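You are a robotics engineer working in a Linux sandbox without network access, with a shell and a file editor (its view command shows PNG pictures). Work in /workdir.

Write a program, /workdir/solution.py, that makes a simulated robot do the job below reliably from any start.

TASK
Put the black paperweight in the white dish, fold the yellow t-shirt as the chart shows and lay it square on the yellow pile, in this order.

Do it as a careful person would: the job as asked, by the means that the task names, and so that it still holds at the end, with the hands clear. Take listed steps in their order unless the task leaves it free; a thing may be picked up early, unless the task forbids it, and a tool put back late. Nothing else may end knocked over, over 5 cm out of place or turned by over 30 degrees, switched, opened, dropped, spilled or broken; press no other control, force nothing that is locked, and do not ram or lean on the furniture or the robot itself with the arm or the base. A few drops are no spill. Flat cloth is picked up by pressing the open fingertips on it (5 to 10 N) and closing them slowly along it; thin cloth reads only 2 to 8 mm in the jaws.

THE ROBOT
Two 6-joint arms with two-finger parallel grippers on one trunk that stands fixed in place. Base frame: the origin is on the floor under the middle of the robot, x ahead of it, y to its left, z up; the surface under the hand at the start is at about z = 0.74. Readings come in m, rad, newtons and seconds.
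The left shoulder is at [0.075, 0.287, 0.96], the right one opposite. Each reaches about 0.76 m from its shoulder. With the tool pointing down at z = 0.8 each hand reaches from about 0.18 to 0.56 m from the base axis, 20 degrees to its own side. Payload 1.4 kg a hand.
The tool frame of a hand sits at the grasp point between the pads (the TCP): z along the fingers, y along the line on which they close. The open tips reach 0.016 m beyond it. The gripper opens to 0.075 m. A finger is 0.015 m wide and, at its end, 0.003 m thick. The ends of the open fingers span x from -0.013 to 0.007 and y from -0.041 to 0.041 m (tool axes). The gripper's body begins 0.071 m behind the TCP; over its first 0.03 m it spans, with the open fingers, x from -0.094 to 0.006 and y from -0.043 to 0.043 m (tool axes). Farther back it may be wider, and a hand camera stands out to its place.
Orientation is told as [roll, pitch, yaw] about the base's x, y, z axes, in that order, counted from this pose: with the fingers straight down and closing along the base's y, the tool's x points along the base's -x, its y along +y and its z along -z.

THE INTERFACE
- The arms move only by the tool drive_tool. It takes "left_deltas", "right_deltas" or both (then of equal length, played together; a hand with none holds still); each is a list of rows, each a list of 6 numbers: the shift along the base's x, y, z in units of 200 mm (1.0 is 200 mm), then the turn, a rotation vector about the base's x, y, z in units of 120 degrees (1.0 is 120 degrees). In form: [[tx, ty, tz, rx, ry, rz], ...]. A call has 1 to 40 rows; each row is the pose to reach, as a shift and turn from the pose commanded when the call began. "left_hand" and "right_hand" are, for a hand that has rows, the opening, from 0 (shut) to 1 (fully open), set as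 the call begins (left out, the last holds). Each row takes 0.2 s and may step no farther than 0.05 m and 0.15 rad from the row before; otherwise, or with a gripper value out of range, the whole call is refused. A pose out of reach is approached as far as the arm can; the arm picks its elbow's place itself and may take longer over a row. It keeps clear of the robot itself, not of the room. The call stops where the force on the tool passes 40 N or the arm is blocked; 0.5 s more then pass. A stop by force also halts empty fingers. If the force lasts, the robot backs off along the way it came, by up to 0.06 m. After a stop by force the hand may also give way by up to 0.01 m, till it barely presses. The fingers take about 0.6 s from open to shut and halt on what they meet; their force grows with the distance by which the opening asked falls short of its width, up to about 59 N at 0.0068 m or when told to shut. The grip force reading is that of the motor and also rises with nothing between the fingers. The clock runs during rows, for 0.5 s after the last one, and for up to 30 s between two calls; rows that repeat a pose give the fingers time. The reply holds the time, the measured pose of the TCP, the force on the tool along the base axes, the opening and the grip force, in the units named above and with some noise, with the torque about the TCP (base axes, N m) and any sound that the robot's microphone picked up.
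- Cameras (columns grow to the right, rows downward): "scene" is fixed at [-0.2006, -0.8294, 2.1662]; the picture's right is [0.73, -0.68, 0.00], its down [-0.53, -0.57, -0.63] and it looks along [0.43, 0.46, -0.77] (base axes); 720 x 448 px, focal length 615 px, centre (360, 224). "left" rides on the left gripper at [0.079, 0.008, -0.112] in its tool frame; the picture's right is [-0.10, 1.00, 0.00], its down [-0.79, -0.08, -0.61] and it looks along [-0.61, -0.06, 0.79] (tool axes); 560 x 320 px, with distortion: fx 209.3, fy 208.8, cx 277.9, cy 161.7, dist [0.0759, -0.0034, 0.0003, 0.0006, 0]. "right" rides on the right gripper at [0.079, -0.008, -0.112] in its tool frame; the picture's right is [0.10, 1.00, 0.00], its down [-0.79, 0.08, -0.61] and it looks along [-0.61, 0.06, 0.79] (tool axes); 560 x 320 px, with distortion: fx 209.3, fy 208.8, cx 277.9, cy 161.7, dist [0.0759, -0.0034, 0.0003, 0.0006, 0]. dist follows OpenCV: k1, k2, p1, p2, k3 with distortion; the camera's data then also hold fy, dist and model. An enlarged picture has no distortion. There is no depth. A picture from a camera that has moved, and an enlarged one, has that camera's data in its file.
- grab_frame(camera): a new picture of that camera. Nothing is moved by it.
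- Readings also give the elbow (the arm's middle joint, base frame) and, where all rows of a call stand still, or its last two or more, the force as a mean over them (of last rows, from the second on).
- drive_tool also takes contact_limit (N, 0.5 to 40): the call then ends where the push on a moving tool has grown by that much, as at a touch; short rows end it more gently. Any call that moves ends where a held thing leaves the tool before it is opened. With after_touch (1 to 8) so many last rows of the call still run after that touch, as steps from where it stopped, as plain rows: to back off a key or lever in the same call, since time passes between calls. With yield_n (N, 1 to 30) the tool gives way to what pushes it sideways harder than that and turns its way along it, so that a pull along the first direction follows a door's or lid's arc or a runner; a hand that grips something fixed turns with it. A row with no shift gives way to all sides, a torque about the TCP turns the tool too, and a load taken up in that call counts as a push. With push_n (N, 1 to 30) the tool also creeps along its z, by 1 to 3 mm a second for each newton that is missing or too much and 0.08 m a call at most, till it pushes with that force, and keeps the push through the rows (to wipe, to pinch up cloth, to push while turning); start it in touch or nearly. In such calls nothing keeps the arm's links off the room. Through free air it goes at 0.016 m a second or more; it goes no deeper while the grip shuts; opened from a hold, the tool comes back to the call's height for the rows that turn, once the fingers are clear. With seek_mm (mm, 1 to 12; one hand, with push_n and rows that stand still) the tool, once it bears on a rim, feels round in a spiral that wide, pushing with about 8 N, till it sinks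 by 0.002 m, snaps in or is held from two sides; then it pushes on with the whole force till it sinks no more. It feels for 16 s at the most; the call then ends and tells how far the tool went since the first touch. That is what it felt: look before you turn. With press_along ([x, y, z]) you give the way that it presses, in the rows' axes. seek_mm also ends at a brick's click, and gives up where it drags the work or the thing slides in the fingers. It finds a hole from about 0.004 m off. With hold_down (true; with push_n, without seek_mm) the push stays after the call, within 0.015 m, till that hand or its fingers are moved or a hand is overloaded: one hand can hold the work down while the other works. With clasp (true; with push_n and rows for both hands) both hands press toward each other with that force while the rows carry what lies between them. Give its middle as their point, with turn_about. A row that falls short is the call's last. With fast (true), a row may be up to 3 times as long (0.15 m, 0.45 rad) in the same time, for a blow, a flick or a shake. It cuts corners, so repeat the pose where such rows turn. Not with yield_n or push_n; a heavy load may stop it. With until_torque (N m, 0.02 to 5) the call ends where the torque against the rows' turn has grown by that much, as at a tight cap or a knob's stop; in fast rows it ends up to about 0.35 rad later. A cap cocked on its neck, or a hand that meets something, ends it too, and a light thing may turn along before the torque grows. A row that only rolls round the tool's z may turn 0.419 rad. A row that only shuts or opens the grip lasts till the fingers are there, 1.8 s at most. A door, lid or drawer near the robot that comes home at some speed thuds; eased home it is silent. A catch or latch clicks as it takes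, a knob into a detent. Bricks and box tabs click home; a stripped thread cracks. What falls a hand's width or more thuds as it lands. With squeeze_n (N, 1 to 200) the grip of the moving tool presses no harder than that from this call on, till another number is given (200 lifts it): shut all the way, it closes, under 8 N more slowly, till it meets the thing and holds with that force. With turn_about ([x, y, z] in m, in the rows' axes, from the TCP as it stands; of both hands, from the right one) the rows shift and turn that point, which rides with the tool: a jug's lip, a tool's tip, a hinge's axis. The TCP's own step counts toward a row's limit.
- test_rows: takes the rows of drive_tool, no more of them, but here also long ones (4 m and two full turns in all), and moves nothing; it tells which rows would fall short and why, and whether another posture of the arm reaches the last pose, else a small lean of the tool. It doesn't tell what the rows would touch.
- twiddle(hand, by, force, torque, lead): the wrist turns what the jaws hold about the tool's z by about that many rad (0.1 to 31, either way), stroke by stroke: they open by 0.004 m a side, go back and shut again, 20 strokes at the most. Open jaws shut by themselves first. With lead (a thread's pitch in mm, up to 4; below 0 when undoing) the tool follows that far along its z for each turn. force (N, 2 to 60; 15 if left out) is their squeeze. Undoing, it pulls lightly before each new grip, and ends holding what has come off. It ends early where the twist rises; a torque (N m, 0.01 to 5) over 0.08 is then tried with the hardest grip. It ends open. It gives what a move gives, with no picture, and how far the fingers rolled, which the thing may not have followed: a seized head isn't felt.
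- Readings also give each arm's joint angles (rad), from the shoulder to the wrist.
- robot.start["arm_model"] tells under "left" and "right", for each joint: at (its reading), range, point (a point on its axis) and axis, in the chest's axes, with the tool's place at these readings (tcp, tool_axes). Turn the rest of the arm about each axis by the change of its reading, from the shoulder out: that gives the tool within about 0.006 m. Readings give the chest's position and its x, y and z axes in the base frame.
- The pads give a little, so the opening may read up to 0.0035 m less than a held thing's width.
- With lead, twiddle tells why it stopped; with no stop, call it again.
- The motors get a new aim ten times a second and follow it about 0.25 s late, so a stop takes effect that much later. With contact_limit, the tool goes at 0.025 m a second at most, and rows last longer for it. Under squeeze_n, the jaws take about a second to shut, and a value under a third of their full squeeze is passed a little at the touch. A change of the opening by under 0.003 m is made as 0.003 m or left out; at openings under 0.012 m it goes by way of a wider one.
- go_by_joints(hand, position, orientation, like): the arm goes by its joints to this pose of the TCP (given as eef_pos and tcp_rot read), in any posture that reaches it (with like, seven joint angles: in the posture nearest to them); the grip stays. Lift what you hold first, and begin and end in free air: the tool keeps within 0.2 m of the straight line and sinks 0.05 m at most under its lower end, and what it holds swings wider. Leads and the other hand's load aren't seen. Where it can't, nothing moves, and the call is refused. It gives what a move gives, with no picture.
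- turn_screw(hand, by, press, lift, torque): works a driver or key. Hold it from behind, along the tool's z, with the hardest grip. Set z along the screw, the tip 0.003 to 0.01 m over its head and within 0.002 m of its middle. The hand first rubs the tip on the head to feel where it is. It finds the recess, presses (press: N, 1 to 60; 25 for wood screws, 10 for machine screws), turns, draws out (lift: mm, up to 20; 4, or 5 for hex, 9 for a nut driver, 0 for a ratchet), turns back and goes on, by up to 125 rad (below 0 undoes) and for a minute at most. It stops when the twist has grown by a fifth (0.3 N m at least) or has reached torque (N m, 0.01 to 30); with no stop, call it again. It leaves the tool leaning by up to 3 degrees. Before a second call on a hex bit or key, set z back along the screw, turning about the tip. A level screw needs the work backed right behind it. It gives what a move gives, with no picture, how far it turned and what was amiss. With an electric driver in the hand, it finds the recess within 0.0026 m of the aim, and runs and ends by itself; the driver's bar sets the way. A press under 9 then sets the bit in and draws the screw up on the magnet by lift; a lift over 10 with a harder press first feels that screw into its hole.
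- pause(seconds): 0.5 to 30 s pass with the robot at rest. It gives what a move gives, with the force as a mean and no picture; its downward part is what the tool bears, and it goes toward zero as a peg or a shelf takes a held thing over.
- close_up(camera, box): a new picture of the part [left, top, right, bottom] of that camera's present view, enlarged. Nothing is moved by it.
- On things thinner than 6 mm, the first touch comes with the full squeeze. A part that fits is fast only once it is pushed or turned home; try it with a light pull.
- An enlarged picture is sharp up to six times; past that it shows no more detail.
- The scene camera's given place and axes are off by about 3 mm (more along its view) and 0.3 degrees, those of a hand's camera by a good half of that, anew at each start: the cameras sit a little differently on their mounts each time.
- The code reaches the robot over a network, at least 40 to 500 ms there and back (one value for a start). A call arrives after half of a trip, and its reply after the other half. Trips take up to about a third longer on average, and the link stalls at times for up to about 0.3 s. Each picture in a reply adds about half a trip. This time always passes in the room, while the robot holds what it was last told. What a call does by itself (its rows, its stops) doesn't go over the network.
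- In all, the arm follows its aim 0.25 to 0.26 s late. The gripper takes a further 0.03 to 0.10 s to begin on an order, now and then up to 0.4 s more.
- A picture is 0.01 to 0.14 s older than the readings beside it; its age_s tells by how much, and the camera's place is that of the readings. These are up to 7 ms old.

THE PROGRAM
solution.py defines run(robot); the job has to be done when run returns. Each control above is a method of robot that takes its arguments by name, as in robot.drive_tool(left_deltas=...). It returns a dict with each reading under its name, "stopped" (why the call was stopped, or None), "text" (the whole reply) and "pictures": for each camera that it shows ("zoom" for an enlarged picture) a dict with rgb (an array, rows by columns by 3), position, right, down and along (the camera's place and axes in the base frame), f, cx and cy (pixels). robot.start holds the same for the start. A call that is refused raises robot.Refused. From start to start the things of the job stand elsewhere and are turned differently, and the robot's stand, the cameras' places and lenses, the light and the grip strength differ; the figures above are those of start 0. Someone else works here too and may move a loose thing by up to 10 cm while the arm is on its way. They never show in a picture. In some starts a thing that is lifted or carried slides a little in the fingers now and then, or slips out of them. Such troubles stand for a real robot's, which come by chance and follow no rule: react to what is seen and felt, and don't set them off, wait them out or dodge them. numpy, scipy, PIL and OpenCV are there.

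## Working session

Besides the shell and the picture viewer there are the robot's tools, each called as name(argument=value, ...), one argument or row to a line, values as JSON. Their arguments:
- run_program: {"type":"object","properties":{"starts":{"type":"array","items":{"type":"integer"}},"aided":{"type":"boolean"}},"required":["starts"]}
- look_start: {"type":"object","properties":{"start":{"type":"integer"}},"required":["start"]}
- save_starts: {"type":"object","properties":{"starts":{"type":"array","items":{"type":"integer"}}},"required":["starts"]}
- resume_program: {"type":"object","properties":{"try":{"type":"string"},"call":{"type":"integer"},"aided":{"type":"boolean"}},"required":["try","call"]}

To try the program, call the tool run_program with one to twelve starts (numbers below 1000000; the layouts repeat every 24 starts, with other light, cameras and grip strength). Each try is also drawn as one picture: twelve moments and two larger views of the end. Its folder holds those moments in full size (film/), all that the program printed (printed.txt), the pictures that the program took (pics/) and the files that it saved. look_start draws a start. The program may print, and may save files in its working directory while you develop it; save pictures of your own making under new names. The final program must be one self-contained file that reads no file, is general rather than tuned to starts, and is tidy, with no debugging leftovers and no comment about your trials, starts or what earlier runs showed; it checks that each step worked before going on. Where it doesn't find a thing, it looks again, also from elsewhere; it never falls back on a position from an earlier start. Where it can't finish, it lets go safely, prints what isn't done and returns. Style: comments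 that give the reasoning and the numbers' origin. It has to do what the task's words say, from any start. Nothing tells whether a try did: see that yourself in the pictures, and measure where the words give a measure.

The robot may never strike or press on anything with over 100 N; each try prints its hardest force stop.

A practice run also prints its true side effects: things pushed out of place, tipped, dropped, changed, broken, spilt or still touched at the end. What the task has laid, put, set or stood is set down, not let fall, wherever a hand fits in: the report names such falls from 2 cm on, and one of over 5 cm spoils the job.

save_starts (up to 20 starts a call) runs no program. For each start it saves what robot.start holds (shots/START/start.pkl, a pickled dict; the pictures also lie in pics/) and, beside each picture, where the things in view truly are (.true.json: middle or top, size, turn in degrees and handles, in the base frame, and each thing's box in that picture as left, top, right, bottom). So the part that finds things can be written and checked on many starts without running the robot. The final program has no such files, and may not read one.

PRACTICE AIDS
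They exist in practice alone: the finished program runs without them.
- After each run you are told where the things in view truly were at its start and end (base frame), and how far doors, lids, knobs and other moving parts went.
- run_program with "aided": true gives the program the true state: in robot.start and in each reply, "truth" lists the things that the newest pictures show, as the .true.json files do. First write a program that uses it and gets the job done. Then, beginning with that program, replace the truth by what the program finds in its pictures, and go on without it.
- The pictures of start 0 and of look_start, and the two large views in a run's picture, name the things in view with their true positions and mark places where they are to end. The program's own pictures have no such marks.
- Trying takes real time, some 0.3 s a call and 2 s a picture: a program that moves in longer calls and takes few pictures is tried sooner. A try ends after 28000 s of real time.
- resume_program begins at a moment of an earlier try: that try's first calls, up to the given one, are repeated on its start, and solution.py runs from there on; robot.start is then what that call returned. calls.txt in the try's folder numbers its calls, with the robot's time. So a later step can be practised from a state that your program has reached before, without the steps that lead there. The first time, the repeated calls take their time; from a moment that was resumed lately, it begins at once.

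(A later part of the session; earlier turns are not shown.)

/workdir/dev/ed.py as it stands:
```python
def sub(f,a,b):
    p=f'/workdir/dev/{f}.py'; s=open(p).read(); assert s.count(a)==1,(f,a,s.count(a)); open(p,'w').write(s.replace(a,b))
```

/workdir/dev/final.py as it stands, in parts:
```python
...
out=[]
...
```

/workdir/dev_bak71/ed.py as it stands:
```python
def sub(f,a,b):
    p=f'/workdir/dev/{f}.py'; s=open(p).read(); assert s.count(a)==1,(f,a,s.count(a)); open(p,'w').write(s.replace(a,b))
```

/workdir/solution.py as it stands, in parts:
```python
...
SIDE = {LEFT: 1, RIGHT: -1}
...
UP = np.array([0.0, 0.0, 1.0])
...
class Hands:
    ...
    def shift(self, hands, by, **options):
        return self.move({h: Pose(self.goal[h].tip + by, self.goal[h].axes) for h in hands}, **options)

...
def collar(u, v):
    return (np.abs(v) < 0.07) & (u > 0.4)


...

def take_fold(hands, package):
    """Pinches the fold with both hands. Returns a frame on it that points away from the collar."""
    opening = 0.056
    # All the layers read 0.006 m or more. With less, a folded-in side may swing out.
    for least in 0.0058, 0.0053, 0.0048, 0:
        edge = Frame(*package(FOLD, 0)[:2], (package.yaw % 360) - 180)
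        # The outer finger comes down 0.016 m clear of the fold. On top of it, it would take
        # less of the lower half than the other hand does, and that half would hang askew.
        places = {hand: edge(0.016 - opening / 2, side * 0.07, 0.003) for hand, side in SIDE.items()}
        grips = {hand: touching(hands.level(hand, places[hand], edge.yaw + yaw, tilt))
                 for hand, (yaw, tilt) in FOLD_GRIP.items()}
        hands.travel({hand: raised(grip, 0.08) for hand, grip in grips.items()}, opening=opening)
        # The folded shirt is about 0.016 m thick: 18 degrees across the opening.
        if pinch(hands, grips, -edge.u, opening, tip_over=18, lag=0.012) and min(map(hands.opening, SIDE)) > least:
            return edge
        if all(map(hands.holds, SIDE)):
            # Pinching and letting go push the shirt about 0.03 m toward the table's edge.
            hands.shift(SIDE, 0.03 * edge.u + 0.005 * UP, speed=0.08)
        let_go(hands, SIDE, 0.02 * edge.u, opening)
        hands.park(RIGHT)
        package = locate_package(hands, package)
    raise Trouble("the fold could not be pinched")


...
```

View /tmp/t77.png

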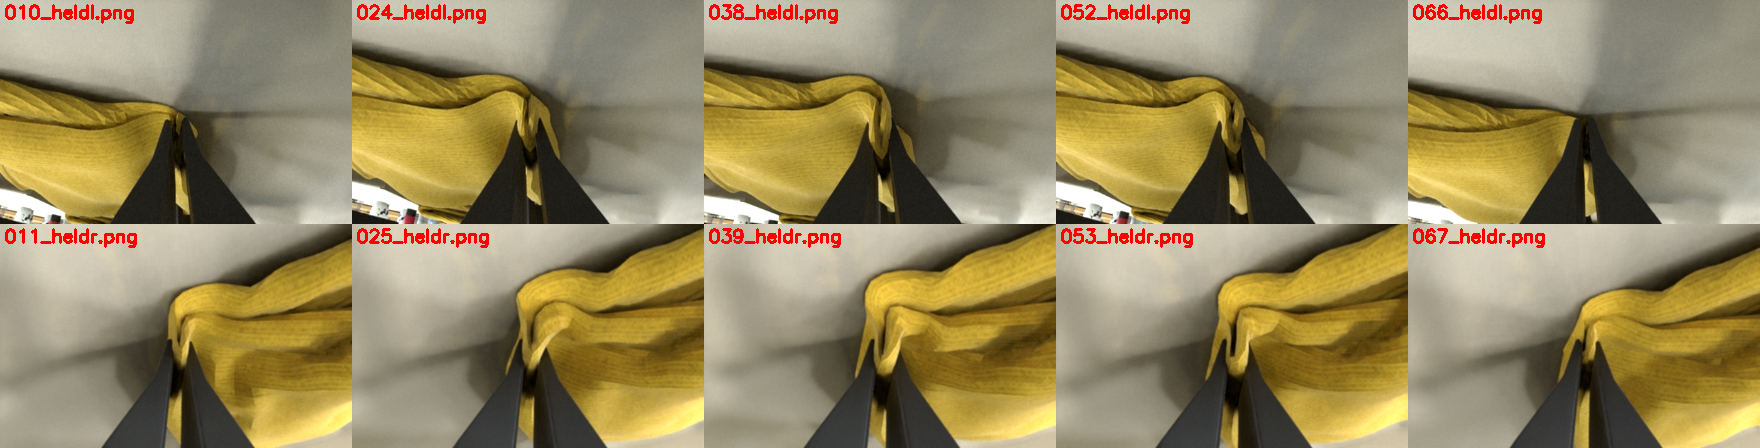

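```bash
cd /workdir/dev; cat > /tmp/e2.py <<'EOF'
from ed import sub
sub('job4','''def take_fold(hands, package):
    """Pinches the fold with both hands. Returns a frame on it that points away from the collar."""
    opening = 0.056
    # All the layers read 0.006 m or more. With less, a folded-in side may swing out.
    for least in 0.0058, 0.0053, 0.0048, 0:
''','''# Pinches of the fold: how far from its middle, the opening, and the least that the jaws must
# hold. Near the corners they keep the folded-in sides from swinging out, but may miss layers,
# all of which read about 0.006 m. Farther in, a wider opening takes them more surely.
FOLD_PINCHES = (0.07, 0.056, 0.0054), (0.062, 0.062, 0.005), (0.058, 0.066, 0.004), (0.054, 0.066, 0)


def take_fold(hands, package):
    """Pinches the fold with both hands. Returns a frame on it that points away from the collar."""
    for apart, opening, least in FOLD_PINCHES:
''')
sub('job4','''side * 0.07, 0.003) for hand''','''side * apart, 0.003) for hand''')
sub('job4','''            # Pinching and letting go push the shirt about 0.03 m toward the table's edge.
            hands.shift(SIDE, 0.03 * edge.u + 0.005 * UP, speed=0.08)
''','''            # Pinching and letting go push the shirt about 0.025 m toward the table's edge.
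            hands.shift(SIDE, 0.025 * edge.u + 0.005 * UP, speed=0.08)
''')
EOF
PYTHONPATH=. python3 /tmp/e2.py; cd /workdir; python3 dev/final.py; python3 dev/dry.py 2 3 2>&1 | tail -4; diff final_074.py solution.py
```

```text
unused arg everywhere v
unused def run
1481 lines
[ 0.27  0.06 -4.08] [ 0.42 -0.39  3.66] [ 0.62 -0.41] []
[ 0.24  0.06 -3.5 ] [ 0.36 -0.3   2.71] [ 0.59 -0.25] []
[ 0.29  0.06 -3.13] [ 0.41 -0.26  0.18] [ 0.68 -0.21] []
1306a1307,1312
> # Pinches of the fold: how far from its middle, the opening, and the least that the jaws must
> # hold. Near the corners they keep the folded-in sides from swinging out, but may miss layers,
> # all of which read about 0.006 m. Farther in, a wider opening takes them more surely.
> FOLD_PINCHES = (0.07, 0.056, 0.0054), (0.062, 0.062, 0.005), (0.058, 0.066, 0.004), (0.054, 0.066, 0)
> 
> 
1309,1311c1315
<     opening = 0.056
<     # All the layers read 0.006 m or more. With less, a folded-in side may swing out.
<     for least in 0.0058, 0.0053, 0.0048, 0:
---
>     for apart, opening, least in FOLD_PINCHES:
1315c1319
<         places = {hand: edge(0.016 - opening / 2, side * 0.07, 0.003) for hand, side in SIDE.items()}
---
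>         places = {hand: edge(0.016 - opening / 2, side * apart, 0.003) for hand, side in SIDE.items()}
1323,1324c1327,1328
<             # Pinching and letting go push the shirt about 0.03 m toward the table's edge.
<             hands.shift(SIDE, 0.03 * edge.u + 0.005 * UP, speed=0.08)
---
>             # Pinching and letting go push the shirt about 0.025 m toward the table's edge.
>             hands.shift(SIDE, 0.025 * edge.u + 0.005 * UP, speed=0.08)
```

```bash
cd /workdir; sed -n 1,60p dev/dry.py | cut -c1-220
```

```text
"""Kinematic dry run of the whole job over made-up layouts: finds poses out of reach."""
import sys,glob,json,traceback
import numpy as np
src=''.join(open(f'/workdir/dev/{n}.py').read() for n in 'core see job1 job2 job3 job4'.split())
src='\n'.join(l for l in src.split('\n') if not l.rstrip().endswith('#D'))
exec(src)
for l in open('/workdir/dev/dbg.py'):
    if l.startswith('P='): exec(l)
class Fake(Hands):
    def __init__(s,c):
        s.arm={k:Arm(k,c['model'][k],vec(0,0,0.96)) for k in SIDE}; s.aim={k:s.arm[k].zero.copy() for k in SIDE}; s.goal={}; s.shut=dict.fromkeys(SIDE,False); s.op={}; s.notes=[]; s.stage=''
        for k in SIDE: s.arm[k].error=np.array(c['error'][k]); s.goal[k]=Pose(*s.arm[k].true_pose(s.aim[k])[:2])
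        s.thick=0.0065
    def where(s,h): return s.goal[h]
    def opening(s,h): return s.thick if s.shut[h] else s.op.get(h,0.075)
    def look(s,h): return None
    def move(s,paths,opening=None,**k):
        for h,path in paths.items():
            worst=0; low=1
            for p in [path] if isinstance(path,Pose) else path:
                a=s.goal[h]; n=max(1,int(max(np.linalg.norm(p.tip-a.tip),0.25*np.linalg.norm(turn_between(a.axes,p.axes)))/0.04))
                for i in range(n):
                    w=between(a,p,(i+1)/n); s.aim[h],m=s.arm[h].solve(w,s.aim[h]); t,ax,_=s.arm[h].true_pose(s.aim[h])
                    worst=max(worst,np.linalg.norm(t-w.tip),0.1*np.linalg.norm(turn_between(ax,w.axes)))
                s.goal[h]=p
                if p.tip[0]<0.195: s.notes.append(f'NEAR {sys._getframe(1).f_code.co_name}/{sys._getframe(2).f_code.co_name} {h[0]} {p.tip.round(2)}')
            if worst>0.008: s.notes.append(f'{sys._getframe(1).f_code.co_name}/{sys._getframe(2).f_code.co_name} {h[0]} {worst*1e3:.0f}')
            if opening is not None: s.shut[h]=opening==0; s.op[h]=opening
class Edges:
    def __init__(s,*a): pass
    def beyond(s,f,u,v,facing,*a,**k): return 0.01*(abs(u-0.08)<1e-6) if a else 0.0
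def refit(shape,frame,*a,**k): return frame,1.0
def locate_shirt(h,S): view_of(h,S,0.22); return S
def locate_strip(h,S): view_of(h,S,0.22); return S,0.0
def locate_package(h,S): view_of(h,S,0,0); return S
def locate_pile(h,Q): view_of_pile(h,Q); return Q
def print_offset(*a): return vec(-0.02,-0.02)
def roll_at_hem(*a): return np.nan
def side_edge(e,f,side,st,near=0): return np.full(len(st),0.088)
def job(c,S,Q,dish):
    b=Fake(c)
    def stage(f):
        try: return f()
        except Trouble as e: b.notes.append('TROUBLE '+str(e)+' '+'/'.join(x.name for x in traceback.extract_tb(e.__traceback__)[2:]))
    def surv():
        b.travel({LEFT: b.level(LEFT, vec(0.38, 0.24, 0.94), -75),RIGHT: b.level(RIGHT, vec(0.36, -0.14, 0.94), 80)})
        for u, v, height, turn, tilt in (0.27, 0.19, 0.13, -40, 0), (0.12, 0.15, 0.16, 30, -5), (0.09, 0.16, 0.09, -40, -10):
            goals = {}
            for hand, side in SIDE.items():
                tip = np.maximum(S(u, side * v, height), (0.27, -1, 0)); goals[hand] = b.level(hand, tip, b.arm[hand].bearing(tip) + side * turn, tilt)
            b.travel(goals)
    def weight():
        b.park(LEFT); away=b.arm[RIGHT].bearing(dish); b.look_at(RIGHT,dish,0.25,away)
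        tilt=np.degrees(np.arccos(-b.level(RIGHT, dish + 0.06 * UP + 0.01 * heading(away), away, 5).axes[2, 2]))
        w=Q(-0.018,0.004,OVER_PILE); b.look_at(RIGHT,Q(0,0,OVER_PILE),0.28,b.arm[RIGHT].bearing(Q.origin)); b.look_at(RIGHT,w,0.2,b.arm[RIGHT].bearing(w),tilt)
        b.thick=0.046; take_weight(b,w,tilt); globals()['find_dish']=lambda *a,**k:None; carry_weight(b,dish,Q,tilt); b.thick=0.0065; b.park(RIGHT)
    stage(surv); stage(weight); stage(lambda:fold_sides(b,S)); F=stage(lambda:fold_hem(b,S))
    F=F and stage(lambda:spin(b,F,Q))
    if F: stage(lambda:(b.park(LEFT),locate_pile(b,Q),turn_onto_pile(b,F,Q),b.park(LEFT),square_up(b,Q)))
    return b.notes
```

```bash
cd /workdir; nproc; sed 's/^class Fake(Hands):/FOLD_PINCHES=FOLD_PINCHES[2:]\nclass Fake(Hands):/' dev/dry.py > /tmp/dry2.py; for k in 3 4 5 6; do (timeout 60 python3 /tmp/dry2.py $k 8 > /tmp/dry_$k.txt 2>&1 &) ; done; sleep 45; cat /tmp/dry_[3-6].txt | grep -c .; cat /tmp/dry_[3-6].txt | grep "TROUBLE\|NEAR\|turn_onto\|take_fold" | cut -c1-250
```

```text
2
32
[ 0.28  0.22 -4.19] [ 0.42 -0.39 -1.98] [ 0.68 -0.37] ['shift/let_go l 8', 'travel/look_at l 9', 'TROUBLE the pile is out of reach turn_onto_pile/poses/fold_poses']
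```

run_program(
  starts=[144,145,146,147,148,149,150,151,152,153,154,155],
  aided=false,
)

```text
start 144: the program ran to its end; ended at 281 s after 145 calls; force stops 0; side effects: none; picture: runs/078_start144/film.png
truly, at the start (base frame, m): black paperweight middle [0.394, -0.251, 0.794], turned -94.0 degrees; tee dish top [0.63, -0.291, 0.744], turned -110.0 degrees; yellow t-shirt middle [0.498, 0.137, 0.742], its own corners (two of the hem, then the upper outer ends) [[0.277, -0.042, 0.742], [0.257, 0.29, 0.742], [0.598, 0.396, 0.743], [0.627, -0.108, 0.743]], the middle of its top edge [0.701, 0.149, 0.742], 100% lying open; folded yellow t-shirt middle [0.411, -0.255, 0.771], turned -92.0 degrees; folded yellow t-shirt middle [0.41, -0.254, 0.75], turned -95.0 degrees; white dish middle [0.63, -0.291, 0.748], turned -110.0 degrees
truly, at the end (base frame, m): black paperweight middle [0.634, -0.293, 0.756], turned -99.0 degrees; tee dish top [0.631, -0.291, 0.744], turned -110.0 degrees; yellow t-shirt middle [0.397, -0.248, 0.798], its own corners (two of the hem, then the upper outer ends) [[0.498, -0.212, 0.783], [0.478, -0.27, 0.784], [0.442, -0.191, 0.802], [0.443, -0.297, 0.813]], the middle of its top edge [0.511, -0.249, 0.783], 27% lying open; folded yellow t-shirt middle [0.411, -0.255, 0.771], turned -92.0 degrees; folded yellow t-shirt middle [0.41, -0.254, 0.75], turned -95.0 degrees; white dish middle [0.631, -0.291, 0.748], turned -110.0 degrees; blank panel middle [0.56, 0.64, 0.818], turned -90.0 degrees; tote lid middle [0.545, -0.725, 0.886], turned 180.0 degrees
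The paperweight is in the dish, and the shirt lies folded on the pile.

start 145: the program ran to its end; ended at 285 s after 145 calls; force stops 0; side effects: none; picture: runs/078_start145/film.png
truly, at the start (base frame, m): black paperweight middle [0.3, -0.251, 0.794], turned -91.0 degrees; tee dish top [0.535, -0.192, 0.744], turned -72.0 degrees; yellow t-shirt middle [0.426, 0.14, 0.742], its own corners (two of the hem, then the upper outer ends) [[0.195, -0.027, 0.742], [0.195, 0.306, 0.742], [0.541, 0.392, 0.743], [0.541, -0.113, 0.743]], the middle of its top edge [0.629, 0.14, 0.742], 100% lying open; folded yellow t-shirt middle [0.318, -0.255, 0.771], turned -90.0 degrees; folded yellow t-shirt middle [0.316, -0.252, 0.75], turned -92.0 degrees; white dish middle [0.535, -0.192, 0.748], turned -72.0 degrees; folding chart middle [0.723, -0.218, 0.873], turned -89.0 degrees
truly, at the end (base frame, m): black paperweight middle [0.534, -0.193, 0.756], turned -89.0 degrees; yellow t-shirt middle [0.309, -0.255, 0.798], its own corners (two of the hem, then the upper outer ends) [[0.397, -0.219, 0.793], [0.387, -0.289, 0.783], [0.343, -0.194, 0.798], [0.367, -0.272, 0.801]], the middle of its top edge [0.42, -0.257, 0.783], 25% lying open; folded yellow t-shirt middle [0.318, -0.255, 0.771], turned -90.0 degrees; folded yellow t-shirt middle [0.316, -0.252, 0.75], turned -92.0 degrees; cup divider middle [0.299, 0.58, 0.778], turned -90.0 degrees; cup divider middle [0.259, 0.58, 0.778], turned -90.0 degrees; cup divider middle [0.339, 0.58, 0.778], turned -90.0 degrees; divider block middle [0.3, 0.58, 0.75], turned -90.0 degrees; blank panel middle [0.46, 0.64, 0.818], turned -90.0 degrees; white dish middle [0.535, -0.192, 0.748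], turned -72.0 degrees; panel rest middle [0.46, 0.64, 0.757], turned -90.0 degrees; split cup middle [0.3, 0.695, 0.764], turned -98.0 degrees; tote lid middle [0.445, -0.725, 0.886], turned 180.0 degrees
The paperweight is in the dish, and the shirt lies folded on the pile.

start 146: the program ran to its end; ended at 345 s after 154 calls; force stops 0; side effects: none; picture: runs/078_start146/film.png
truly, at the start (base frame, m): black paperweight middle [0.296, -0.272, 0.794], turned -87.0 degrees; tee dish top [0.536, -0.19, 0.744], turned -103.0 degrees; yellow t-shirt middle [0.41, 0.156, 0.742], its own corners (two of the hem, then the upper outer ends) [[0.175, -0.005, 0.742], [0.183, 0.328, 0.742], [0.531, 0.405, 0.743], [0.519, -0.099, 0.743]], the middle of its top edge [0.613, 0.151, 0.742], 100% lying open; folded yellow t-shirt middle [0.314, -0.274, 0.771], turned -86.0 degrees; folded yellow t-shirt middle [0.315, -0.269, 0.75], turned -89.0 degrees; white dish middle [0.536, -0.19, 0.748], turned -103.0 degrees
truly, at the end (base frame, m): black paperweight middle [0.536, -0.19, 0.756], turned -81.0 degrees; tee dish top [0.536, -0.19, 0.744], turned -103.0 degrees; yellow t-shirt middle [0.3, -0.284, 0.795], its own corners (two of the hem, then the upper outer ends) [[0.371, -0.257, 0.788], [0.379, -0.34, 0.783], [0.346, -0.227, 0.801], [0.356, -0.29, 0.791]], the middle of its top edge [0.419, -0.284, 0.783], 28% lying open; folded yellow t-shirt middle [0.314, -0.274, 0.771], turned -86.0 degrees; folded yellow t-shirt middle [0.315, -0.269, 0.75], turned -89.0 degrees; blank panel middle [0.46, 0.64, 0.818], turned -90.0 degrees; white dish middle [0.536, -0.19, 0.748], turned -103.0 degrees; tote lid middle [0.445, -0.725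, 0.886], turned 180.0 degrees; folding chart middle [0.718, -0.233, 0.873], turned -87.0 degrees
The paperweight is in the dish, and the shirt lies folded on the pile.

start 147: the program ran to its end; ended at 336 s after 141 calls; force stops 0; side effects: none; picture: runs/078_start147/film.png
truly, at the start (base frame, m): black paperweight middle [0.343, -0.277, 0.794], turned -95.0 degrees; tee dish top [0.623, -0.18, 0.744], turned -86.0 degrees; yellow t-shirt middle [0.441, 0.171, 0.742], its own corners (two of the hem, then the upper outer ends) [[0.206, 0.01, 0.742], [0.214, 0.342, 0.742], [0.562, 0.42, 0.743], [0.55, -0.084, 0.743]], the middle of its top edge [0.644, 0.166, 0.742], 100% lying open; folded yellow t-shirt middle [0.36, -0.282, 0.771], turned -94.0 degrees; folded yellow t-shirt middle [0.359, -0.282, 0.75], turned -96.0 degrees; white dish middle [0.623, -0.18, 0.748], turned -86.0 degrees
truly, at the end (base frame, m): black paperweight middle [0.624, -0.18, 0.756], turned -87.0 degrees; tee dish top [0.624, -0.18, 0.744], turned -86.0 degrees; yellow t-shirt middle [0.339, -0.288, 0.795], its own corners (two of the hem, then the upper outer ends) [[0.434, -0.243, 0.783], [0.408, -0.356, 0.783], [0.378, -0.226, 0.793], [0.391, -0.31, 0.795]], the middle of its top edge [0.454, -0.295, 0.783], 26% lying open; folded yellow t-shirt middle [0.36, -0.282, 0.771], turned -94.0 degrees; folded yellow t-shirt middle [0.359, -0.282, 0.75], turned -96.0 degrees; cup divider middle [0.349, 0.58, 0.778], turned -90.0 degrees; cup divider middle [0.389, 0.58, 0.778], turned -90.0 degrees; divider block middle [0.35, 0.58, 0.75], turned -90.0 degrees; blank panel middle [0.51, 0.64, 0.818], turned -90.0 degrees; panel rest middle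 [0.51, 0.64, 0.757], turned -90.0 degrees; white dish middle [0.624, -0.18, 0.748], turned -86.0 degrees; tote lid middle [0.495, -0.725, 0.886], turned 180.0 degrees
The paperweight is in the dish, and the shirt lies folded on the pile.

start 148: the program ran to its end; ended at 219 s after 111 calls; force stops 0; side effects: none; picture: runs/078_start148/film.png
truly, at the start (base frame, m): black paperweight middle [0.335, -0.295, 0.794], turned -90.0 degrees; tee dish top [0.564, -0.333, 0.744], turned -71.0 degrees; yellow t-shirt middle [0.447, 0.089, 0.742], its own corners (two of the hem, then the upper outer ends) [[0.217, -0.08, 0.742], [0.214, 0.253, 0.742], [0.56, 0.342, 0.743], [0.564, -0.163, 0.743]], the middle of its top edge [0.65, 0.091, 0.742], 100% lying open; folded yellow t-shirt middle [0.353, -0.298, 0.771], turned -89.0 degrees; folded yellow t-shirt middle [0.352, -0.295, 0.75], turned -91.0 degrees; white dish middle [0.564, -0.333, 0.748], turned -71.0 degrees
truly, at the end (base frame, m): black paperweight middle [0.565, -0.336, 0.756], turned -94.0 degrees; tee dish top [0.564, -0.333, 0.744], turned -71.0 degrees; yellow t-shirt middle [0.422, 0.042, 0.753], its own corners (two of the hem, then the upper outer ends) [[0.407, -0.07, 0.764], [0.5, -0.007, 0.761], [0.418, -0.016, 0.754], [0.48, 0.036, 0.752]], the middle of its top edge [0.452, -0.065, 0.742], 26% lying open; folded yellow t-shirt middle [0.353, -0.298, 0.771], turned -89.0 degrees; folded yellow t-shirt middle [0.352, -0.295, 0.75], turned -91.0 degrees; white dish middle [0.564, -0.333, 0.748], turned -71.0 degrees
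Stopped: the controller broke the call off; the robot may have moved. Not done: shirt square on the pile.

start 149: the program ran to its end; ended at 279 s after 141 calls; force stops 0; side effects: none; picture: runs/078_start149/film.png
truly, at the start (base frame, m): black paperweight middle [0.389, -0.257, 0.794], turned -89.0 degrees; tee dish top [0.652, -0.187, 0.744], turned -100.0 degrees; yellow t-shirt middle [0.512, 0.146, 0.742], its own corners (two of the hem, then the upper outer ends) [[0.28, -0.02, 0.742], [0.281, 0.313, 0.742], [0.628, 0.398, 0.743], [0.626, -0.107, 0.743]], the middle of its top edge [0.715, 0.145, 0.742], 100% lying open; folded yellow t-shirt middle [0.407, -0.259, 0.771], turned -88.0 degrees; folded yellow t-shirt middle [0.405, -0.255, 0.75], turned -90.0 degrees
truly, at the end (base frame, m): black paperweight middle [0.655, -0.187, 0.756], turned -87.0 degrees; tee dish top [0.652, -0.187, 0.744], turned -100.0 degrees; yellow t-shirt middle [0.395, -0.263, 0.796], its own corners (two of the hem, then the upper outer ends) [[0.478, -0.211, 0.787], [0.467, -0.322, 0.787], [0.436, -0.196, 0.798], [0.448, -0.32, 0.806]], the middle of its top edge [0.51, -0.251, 0.783], 27% lying open; folded yellow t-shirt middle [0.407, -0.259, 0.771], turned -88.0 degrees; folded yellow t-shirt middle [0.405, -0.255, 0.75], turned -90.0 degrees; split cup middle [0.4, 0.695, 0.764], turned -98.0 degrees; blank panel middle [0.56, 0.64, 0.818], turned -90.0 degrees; panel rest middle [0.56, 0.64, 0.757], turned -90.0 degrees; white dish middle [0.652, -0.187, 0.748], turned -100.0 degrees; tote lid middle [0.545, -0.725, 0.886], turned 180.0 degrees
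The paperweight is in the dish, and the shirt lies folded on the pile.

start 150: the program ran to its end; ended at 335 s after 145 calls; force stops 0; side effects: none; picture: runs/078_start150/film.png
truly, at the start (base frame, m): black paperweight middle [0.339, -0.265, 0.794], turned -93.0 degrees; tee dish top [0.595, -0.228, 0.744], turned -75.0 degrees; yellow t-shirt middle [0.451, 0.155, 0.742], its own corners (two of the hem, then the upper outer ends) [[0.226, -0.019, 0.742], [0.214, 0.313, 0.742], [0.557, 0.411, 0.743], [0.575, -0.093, 0.743]], the middle of its top edge [0.654, 0.162, 0.742], 100% lying open; folded yellow t-shirt middle [0.357, -0.269, 0.771], turned -92.0 degrees; folded yellow t-shirt middle [0.355, -0.268, 0.75], turned -94.0 degrees; white dish middle [0.595, -0.228, 0.748], turned -75.0 degrees
truly, at the end (base frame, m): black paperweight middle [0.596, -0.228, 0.756], turned -92.0 degrees; tee dish top [0.595, -0.228, 0.744], turned -75.0 degrees; yellow t-shirt middle [0.342, -0.268, 0.796], its own corners (two of the hem, then the upper outer ends) [[0.438, -0.232, 0.794], [0.4, -0.321, 0.791], [0.386, -0.202, 0.797], [0.396, -0.319, 0.816]], the middle of its top edge [0.454, -0.268, 0.783], 26% lying open; folded yellow t-shirt middle [0.357, -0.269, 0.771], turned -92.0 degrees; folded yellow t-shirt middle [0.355, -0.268, 0.75], turned -94.0 degrees; white dish middle [0.595, -0.228, 0.748], turned -75.0 degrees; tote lid middle [0.495, -0.725, 0.886], turned 180.0 degrees
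The paperweight is in the dish, and the shirt lies folded on the pile.

start 151: the program ran to its end; ended at 305 s after 133 calls; force stops 0; side effects: none; picture: runs/078_start151/film.png
truly, at the start (base frame, m): black paperweight middle [0.301, -0.292, 0.794], turned -91.0 degrees; tee dish top [0.532, -0.391, 0.744], turned -77.0 degrees; yellow t-shirt middle [0.406, 0.029, 0.742], its own corners (two of the hem, then the upper outer ends) [[0.179, -0.143, 0.742], [0.17, 0.189, 0.742], [0.514, 0.284, 0.743], [0.527, -0.22, 0.743]], the middle of its top edge [0.609, 0.034, 0.742], 100% lying open; folded yellow t-shirt middle [0.319, -0.296, 0.771], turned -90.0 degrees; folded yellow t-shirt middle [0.317, -0.293, 0.75], turned -93.0 degrees; white dish middle [0.532, -0.391, 0.748], turned -77.0 degrees
truly, at the end (base frame, m): black paperweight middle [0.531, -0.393, 0.756], turned -105.0 degrees; tee dish top [0.532, -0.391, 0.744], turned -77.0 degrees; yellow t-shirt middle [0.309, -0.294, 0.796], its own corners (two of the hem, then the upper outer ends) [[0.398, -0.255, 0.785], [0.37, -0.346, 0.795], [0.35, -0.24, 0.801], [0.35, -0.322, 0.797]], the middle of its top edge [0.423, -0.295, 0.783], 26% lying open; folded yellow t-shirt middle [0.319, -0.296, 0.771], turned -90.0 degrees; folded yellow t-shirt middle [0.317, -0.293, 0.75], turned -93.0 degrees; cup divider middle [0.299, 0.48, 0.778], turned -90.0 degrees; cup divider middle [0.259, 0.48, 0.778], turned -90.0 degrees; cup divider middle [0.339, 0.48, 0.778], turned -90.0 degrees; divider block middle [0.3, 0.48, 0.75], turned -90.0 degrees; blank panel middle [0.46, 0.54, 0.818], turned -90.0 degrees; split cup middle [0.3, 0.595, 0.764], turned -98.0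 degrees; panel rest middle [0.46, 0.54, 0.757], turned -90.0 degrees; white dish middle [0.532, -0.391, 0.748], turned -77.0 degrees
The paperweight is in the dish, and the shirt lies folded on the pile.

start 152: the program ran to its end; ended at 276 s after 141 calls; force stops 0; side effects: none; picture: runs/078_start152/film.png
truly, at the start (base frame, m): black paperweight middle [0.397, -0.286, 0.794], turned -86.0 degrees; tee dish top [0.638, -0.271, 0.744], turned -68.0 degrees; yellow t-shirt middle [0.498, 0.121, 0.742], its own corners (two of the hem, then the upper outer ends) [[0.262, -0.039, 0.742], [0.271, 0.294, 0.742], [0.62, 0.37, 0.743], [0.606, -0.135, 0.743]], the middle of its top edge [0.701, 0.115, 0.742], 100% lying open; folded yellow t-shirt middle [0.415, -0.287, 0.771], turned -84.0 degrees; folded yellow t-shirt middle [0.416, -0.281, 0.75], turned -87.0 degrees; white dish middle [0.638, -0.271, 0.748], turned -68.0 degrees
truly, at the end (base frame, m): black paperweight middle [0.639, -0.273, 0.756], turned -84.0 degrees; tee dish top [0.638, -0.271, 0.744], turned -68.0 degrees; yellow t-shirt middle [0.403, -0.284, 0.794], its own corners (two of the hem, then the upper outer ends) [[0.496, -0.227, 0.786], [0.476, -0.348, 0.784], [0.442, -0.213, 0.795], [0.447, -0.314, 0.798]], the middle of its top edge [0.519, -0.265, 0.783], 27% lying open; folded yellow t-shirt middle [0.415, -0.287, 0.771], turned -84.0 degrees; folded yellow t-shirt middle [0.416, -0.281, 0.75], turned -87.0 degrees; cup divider middle [0.359, 0.58, 0.778], turned -90.0 degrees; cup divider middle [0.399, 0.58, 0.778], turned -90.0 degrees; cup divider middle [0.439, 0.58, 0.778], turned -90.0 degrees; divider block middle [0.4, 0.58, 0.75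], turned -90.0 degrees; split cup middle [0.4, 0.695, 0.764], turned -98.0 degrees; blank panel middle [0.56, 0.64, 0.818], turned -90.0 degrees; white dish middle [0.638, -0.271, 0.748], turned -68.0 degrees; panel rest middle [0.56, 0.64, 0.757], turned -90.0 degrees
The paperweight is in the dish, and the shirt lies folded on the pile.

start 153: the program ran to its end; ended at 200 s after 111 calls; force stops 0; side effects: none; picture: runs/078_start153/film.png
truly, at the start (base frame, m): black paperweight middle [0.338, -0.316, 0.794], turned -94.0 degrees; tee dish top [0.555, -0.308, 0.744], turned -91.0 degrees; yellow t-shirt middle [0.476, 0.14, 0.742], its own corners (two of the hem, then the upper outer ends) [[0.245, -0.027, 0.742], [0.245, 0.306, 0.742], [0.591, 0.392, 0.743], [0.591, -0.113, 0.743]], the middle of its top edge [0.679, 0.14, 0.742], 100% lying open; folded yellow t-shirt middle [0.355, -0.321, 0.771], turned -93.0 degrees; folded yellow t-shirt middle [0.354, -0.32, 0.75], turned -95.0 degrees; white dish middle [0.555, -0.308, 0.748], turned -91.0 degrees
truly, at the end (base frame, m): black paperweight middle [0.554, -0.311, 0.756], turned -92.0 degrees; tee dish top [0.555, -0.308, 0.744], turned -91.0 degrees; yellow t-shirt middle [0.426, 0.074, 0.753], its own corners (two of the hem, then the upper outer ends) [[0.438, -0.029, 0.763], [0.509, 0.036, 0.759], [0.364, 0.016, 0.76], [0.496, 0.077, 0.754]], the middle of its top edge [0.464, -0.034, 0.742], 25% lying open; folded yellow t-shirt middle [0.355, -0.321, 0.771], turned -93.0 degrees; folded yellow t-shirt middle [0.354, -0.32, 0.75], turned -95.0 degrees; white dish middle [0.555, -0.308, 0.748], turned -91.0 degrees; blank panel middle [0.51, 0.64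, 0.818], turned -90.0 degrees; panel rest middle [0.51, 0.64, 0.757], turned -90.0 degrees; tote lid middle [0.495, -0.725, 0.886], turned 180.0 degrees
Stopped: the controller broke the call off; the robot may have moved. Not done: shirt square on the pile.

start 154: the program ran to its end; ended at 215 s after 111 calls; force stops 0; side effects: none; picture: runs/078_start154/film.png
truly, at the start (base frame, m): black paperweight middle [0.354, -0.293, 0.794], turned -90.0 degrees; tee dish top [0.611, -0.333, 0.744], turned -77.0 degrees; yellow t-shirt middle [0.445, 0.088, 0.742], its own corners (two of the hem, then the upper outer ends) [[0.221, -0.088, 0.742], [0.207, 0.245, 0.742], [0.549, 0.345, 0.743], [0.57, -0.159, 0.743]], the middle of its top edge [0.648, 0.097, 0.742], 100% lying open; folded yellow t-shirt middle [0.372, -0.295, 0.771], turned -88.0 degrees; folded yellow t-shirt middle [0.37, -0.292, 0.75], turned -91.0 degrees; white dish middle [0.611, -0.333, 0.748], turned -77.0 degrees; folding chart middle [0.782, -0.25, 0.873], turned -89.0 degrees
truly, at the end (base frame, m): black paperweight middle [0.613, -0.332, 0.756], turned -95.0 degrees; tee dish top [0.611, -0.333, 0.744], turned -77.0 degrees; yellow t-shirt middle [0.433, 0.071, 0.753], its own corners (two of the hem, then the upper outer ends) [[0.439, -0.034, 0.757], [0.536, 0.034, 0.762], [0.397, 0.013, 0.751], [0.447, 0.038, 0.748]], the middle of its top edge [0.487, -0.027, 0.742], 26% lying open; folded yellow t-shirt middle [0.372, -0.295, 0.771], turned -88.0 degrees; folded yellow t-shirt middle [0.37, -0.292, 0.75], turned -91.0 degrees; cup divider middle [0.309, 0.53, 0.778], turned -90.0 degrees; cup divider middle [0.349, 0.53, 0.778], turned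 -90.0 degrees; cup divider middle [0.389, 0.53, 0.778], turned -90.0 degrees; divider block middle [0.35, 0.53, 0.75], turned -90.0 degrees; blank panel middle [0.51, 0.59, 0.818], turned -90.0 degrees; split cup middle [0.35, 0.645, 0.764], turned -98.0 degrees; white dish middle [0.611, -0.333, 0.748], turned -77.0 degrees; panel rest middle [0.51, 0.59, 0.757], turned -90.0 degrees
Stopped: the controller broke the call off; the robot may have moved. Not done: shirt square on the pile.

start 155: the program ran to its end; ended at 278 s after 141 calls; force stops 0; side effects: none; picture: runs/078_start155/film.png
truly, at the start (base frame, m): black paperweight middle [0.298, -0.295, 0.794], turned -91.0 degrees; tee dish top [0.537, -0.248, 0.744], turned -86.0 degrees; yellow t-shirt middle [0.426, 0.14, 0.742], its own corners (two of the hem, then the upper outer ends) [[0.195, -0.027, 0.742], [0.195, 0.306, 0.742], [0.541, 0.392, 0.743], [0.541, -0.113, 0.743]], the middle of its top edge [0.629, 0.14, 0.742], 100% lying open; folded yellow t-shirt middle [0.316, -0.298, 0.771], turned -90.0 degrees; folded yellow t-shirt middle [0.314, -0.296, 0.75], turned -92.0 degrees; white dish middle [0.537, -0.248, 0.748], turned -86.0 degrees; folding chart middle [0.744, -0.171, 0.873], turned -90.0 degrees
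truly, at the end (base frame, m): black paperweight middle [0.54, -0.249, 0.756], turned -86.0 degrees; tee dish top [0.537, -0.248, 0.744], turned -86.0 degrees; yellow t-shirt middle [0.307, -0.296, 0.796], its own corners (two of the hem, then the upper outer ends) [[0.384, -0.237, 0.786], [0.381, -0.345, 0.787], [0.344, -0.229, 0.796], [0.351, -0.358, 0.813]], the middle of its top edge [0.425, -0.287, 0.783], 27% lying open; folded yellow t-shirt middle [0.316, -0.298, 0.771], turned -90.0 degrees; folded yellow t-shirt middle [0.314, -0.296, 0.75], turned -92.0 degrees; white dish middle [0.537, -0.248, 0.748], turned -86.0 degrees; tote lid middle [0.445, -0.725, 0.886], turned 180.0 degrees
The paperweight is in the dish, and the shirt lies folded on the pile.
```

```bash
cd /workdir; cp solution.py final_078.py; for s in 148 153 154; do echo == $s; tail -12 runs/078_start$s/calls.txt | tr '\n' ';'; echo; cat runs/078_start$s/printed.txt; ls -l --time-style=full-iso runs/078_start$s/pics | tail -4; done; ls -ld --time-style=full-iso runs/078_start*/printed.txt runs/074_start*/printed.txt | awk '{print $7,$9}'; python3 dev/fin.py 078; cp /tmp/sheet.png /tmp/sheet078.png; uptime
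```

```text
== 148
99 186.9 s grab_frame;100 188.7 s drive_tool;101 190.0 s drive_tool;102 191.4 s drive_tool;103 196.1 s drive_tool;104 199.2 s drive_tool;105 199.3 s grab_frame;106 205.7 s drive_tool;107 213.6 s go_by_joints;108 214.5 s go_by_joints;109 215.8 s drive_tool;110 218.7 s drive_tool;
Stopped: the controller broke the call off; the robot may have moved. Not done: shirt square on the pile.
-rw-r--r-- 1 agent agent    280 1970-01-01 00:00:00.000000000 +0000 122_right.json
-rw-r--r-- 1 agent agent 222468 1970-01-01 00:00:00.000000000 +0000 122_right.png
-rw-r--r-- 1 agent agent    277 1970-01-01 00:00:00.000000000 +0000 129_left.json
-rw-r--r-- 1 agent agent 253659 1970-01-01 00:00:00.000000000 +0000 129_left.png
== 153
99 165.7 s grab_frame;100 167.2 s drive_tool;101 168.6 s drive_tool;102 169.9 s drive_tool;103 174.9 s drive_tool;104 177.9 s drive_tool;105 178.0 s grab_frame;106 184.8 s drive_tool;107 194.2 s go_by_joints;108 195.0 s go_by_joints;109 196.2 s drive_tool;110 199.8 s drive_tool;
Stopped: the controller broke the call off; the robot may have moved. Not done: shirt square on the pile.
-rw-r--r-- 1 agent agent    279 1970-01-01 00:00:00.000000000 +0000 121_right.json
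-rw-r--r-- 1 agent agent 244298 1970-01-01 00:00:00.000000000 +0000 121_right.png
-rw-r--r-- 1 agent agent    278 1970-01-01 00:00:00.000000000 +0000 128_left.json
-rw-r--r-- 1 agent agent 280165 1970-01-01 00:00:00.000000000 +0000 128_left.png
== 154
99 179.2 s grab_frame;100 180.9 s drive_tool;101 182.2 s drive_tool;102 183.5 s drive_tool;103 188.9 s drive_tool;104 192.0 s drive_tool;105 192.1 s grab_frame;106 198.6 s drive_tool;107 209.2 s go_by_joints;108 210.1 s go_by_joints;109 211.3 s drive_tool;110 215.4 s drive_tool;
Stopped: the controller broke the call off; the robot may have moved. Not done: shirt square on the pile.
-rw-r--r-- 1 agent agent    280 1970-01-01 00:00:00.000000000 +0000 122_right.json
-rw-r--r-- 1 agent agent 221672 1970-01-01 00:00:00.000000000 +0000 122_right.png
-rw-r--r-- 1 agent agent    274 1970-01-01 00:00:00.000000000 +0000 129_left.json
-rw-r--r-- 1 agent agent 235164 1970-01-01 00:00:00.000000000 +0000 129_left.png
09:20:26.192553733 runs/074_start84/printed.txt
09:18:26.808548698 runs/074_start85/printed.txt
09:25:25.332566350 runs/074_start86/printed.txt
09:20:51.532554802 runs/074_start87/printed.txt
09:21:33.884556588 runs/074_start88/printed.txt
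09:19:21.436551002 runs/074_start89/printed.txt
09:20:19.068553433 runs/074_start90/printed.txt
09:22:22.700558647 runs/074_start91/printed.txt
09:24:37.112564316 runs/074_start92/printed.txt
09:19:51.644552276 runs/074_start93/printed.txt
09:24:00.116562756 runs/074_start94/printed.txt
09:18:36.248549096 runs/074_start95/printed.txt
11:42:34.212913431 runs/078_start144/printed.txt
11:42:04.808912191 runs/078_start145/printed.txt
11:43:07.756914846 runs/078_start146/printed.txt
11:43:43.624916358 runs/078_start147/printed.txt
11:24:45.850317479 runs/078_start148/printed.txt
11:41:38.428911078 runs/078_start149/printed.txt
11:43:39.532916186 runs/078_start150/printed.txt
11:41:57.624911888 runs/078_start151/printed.txt
11:40:19.272907739 runs/078_start152/printed.txt
11:26:17.380872230 runs/078_start153/printed.txt
11:28:05.891889370 runs/078_start154/printed.txt
11:40:11.968907431 runs/078_start155/printed.txt
 11:45:01 up 22:32,  0 users,  load average: 0.02, 0.03, 0.00
```

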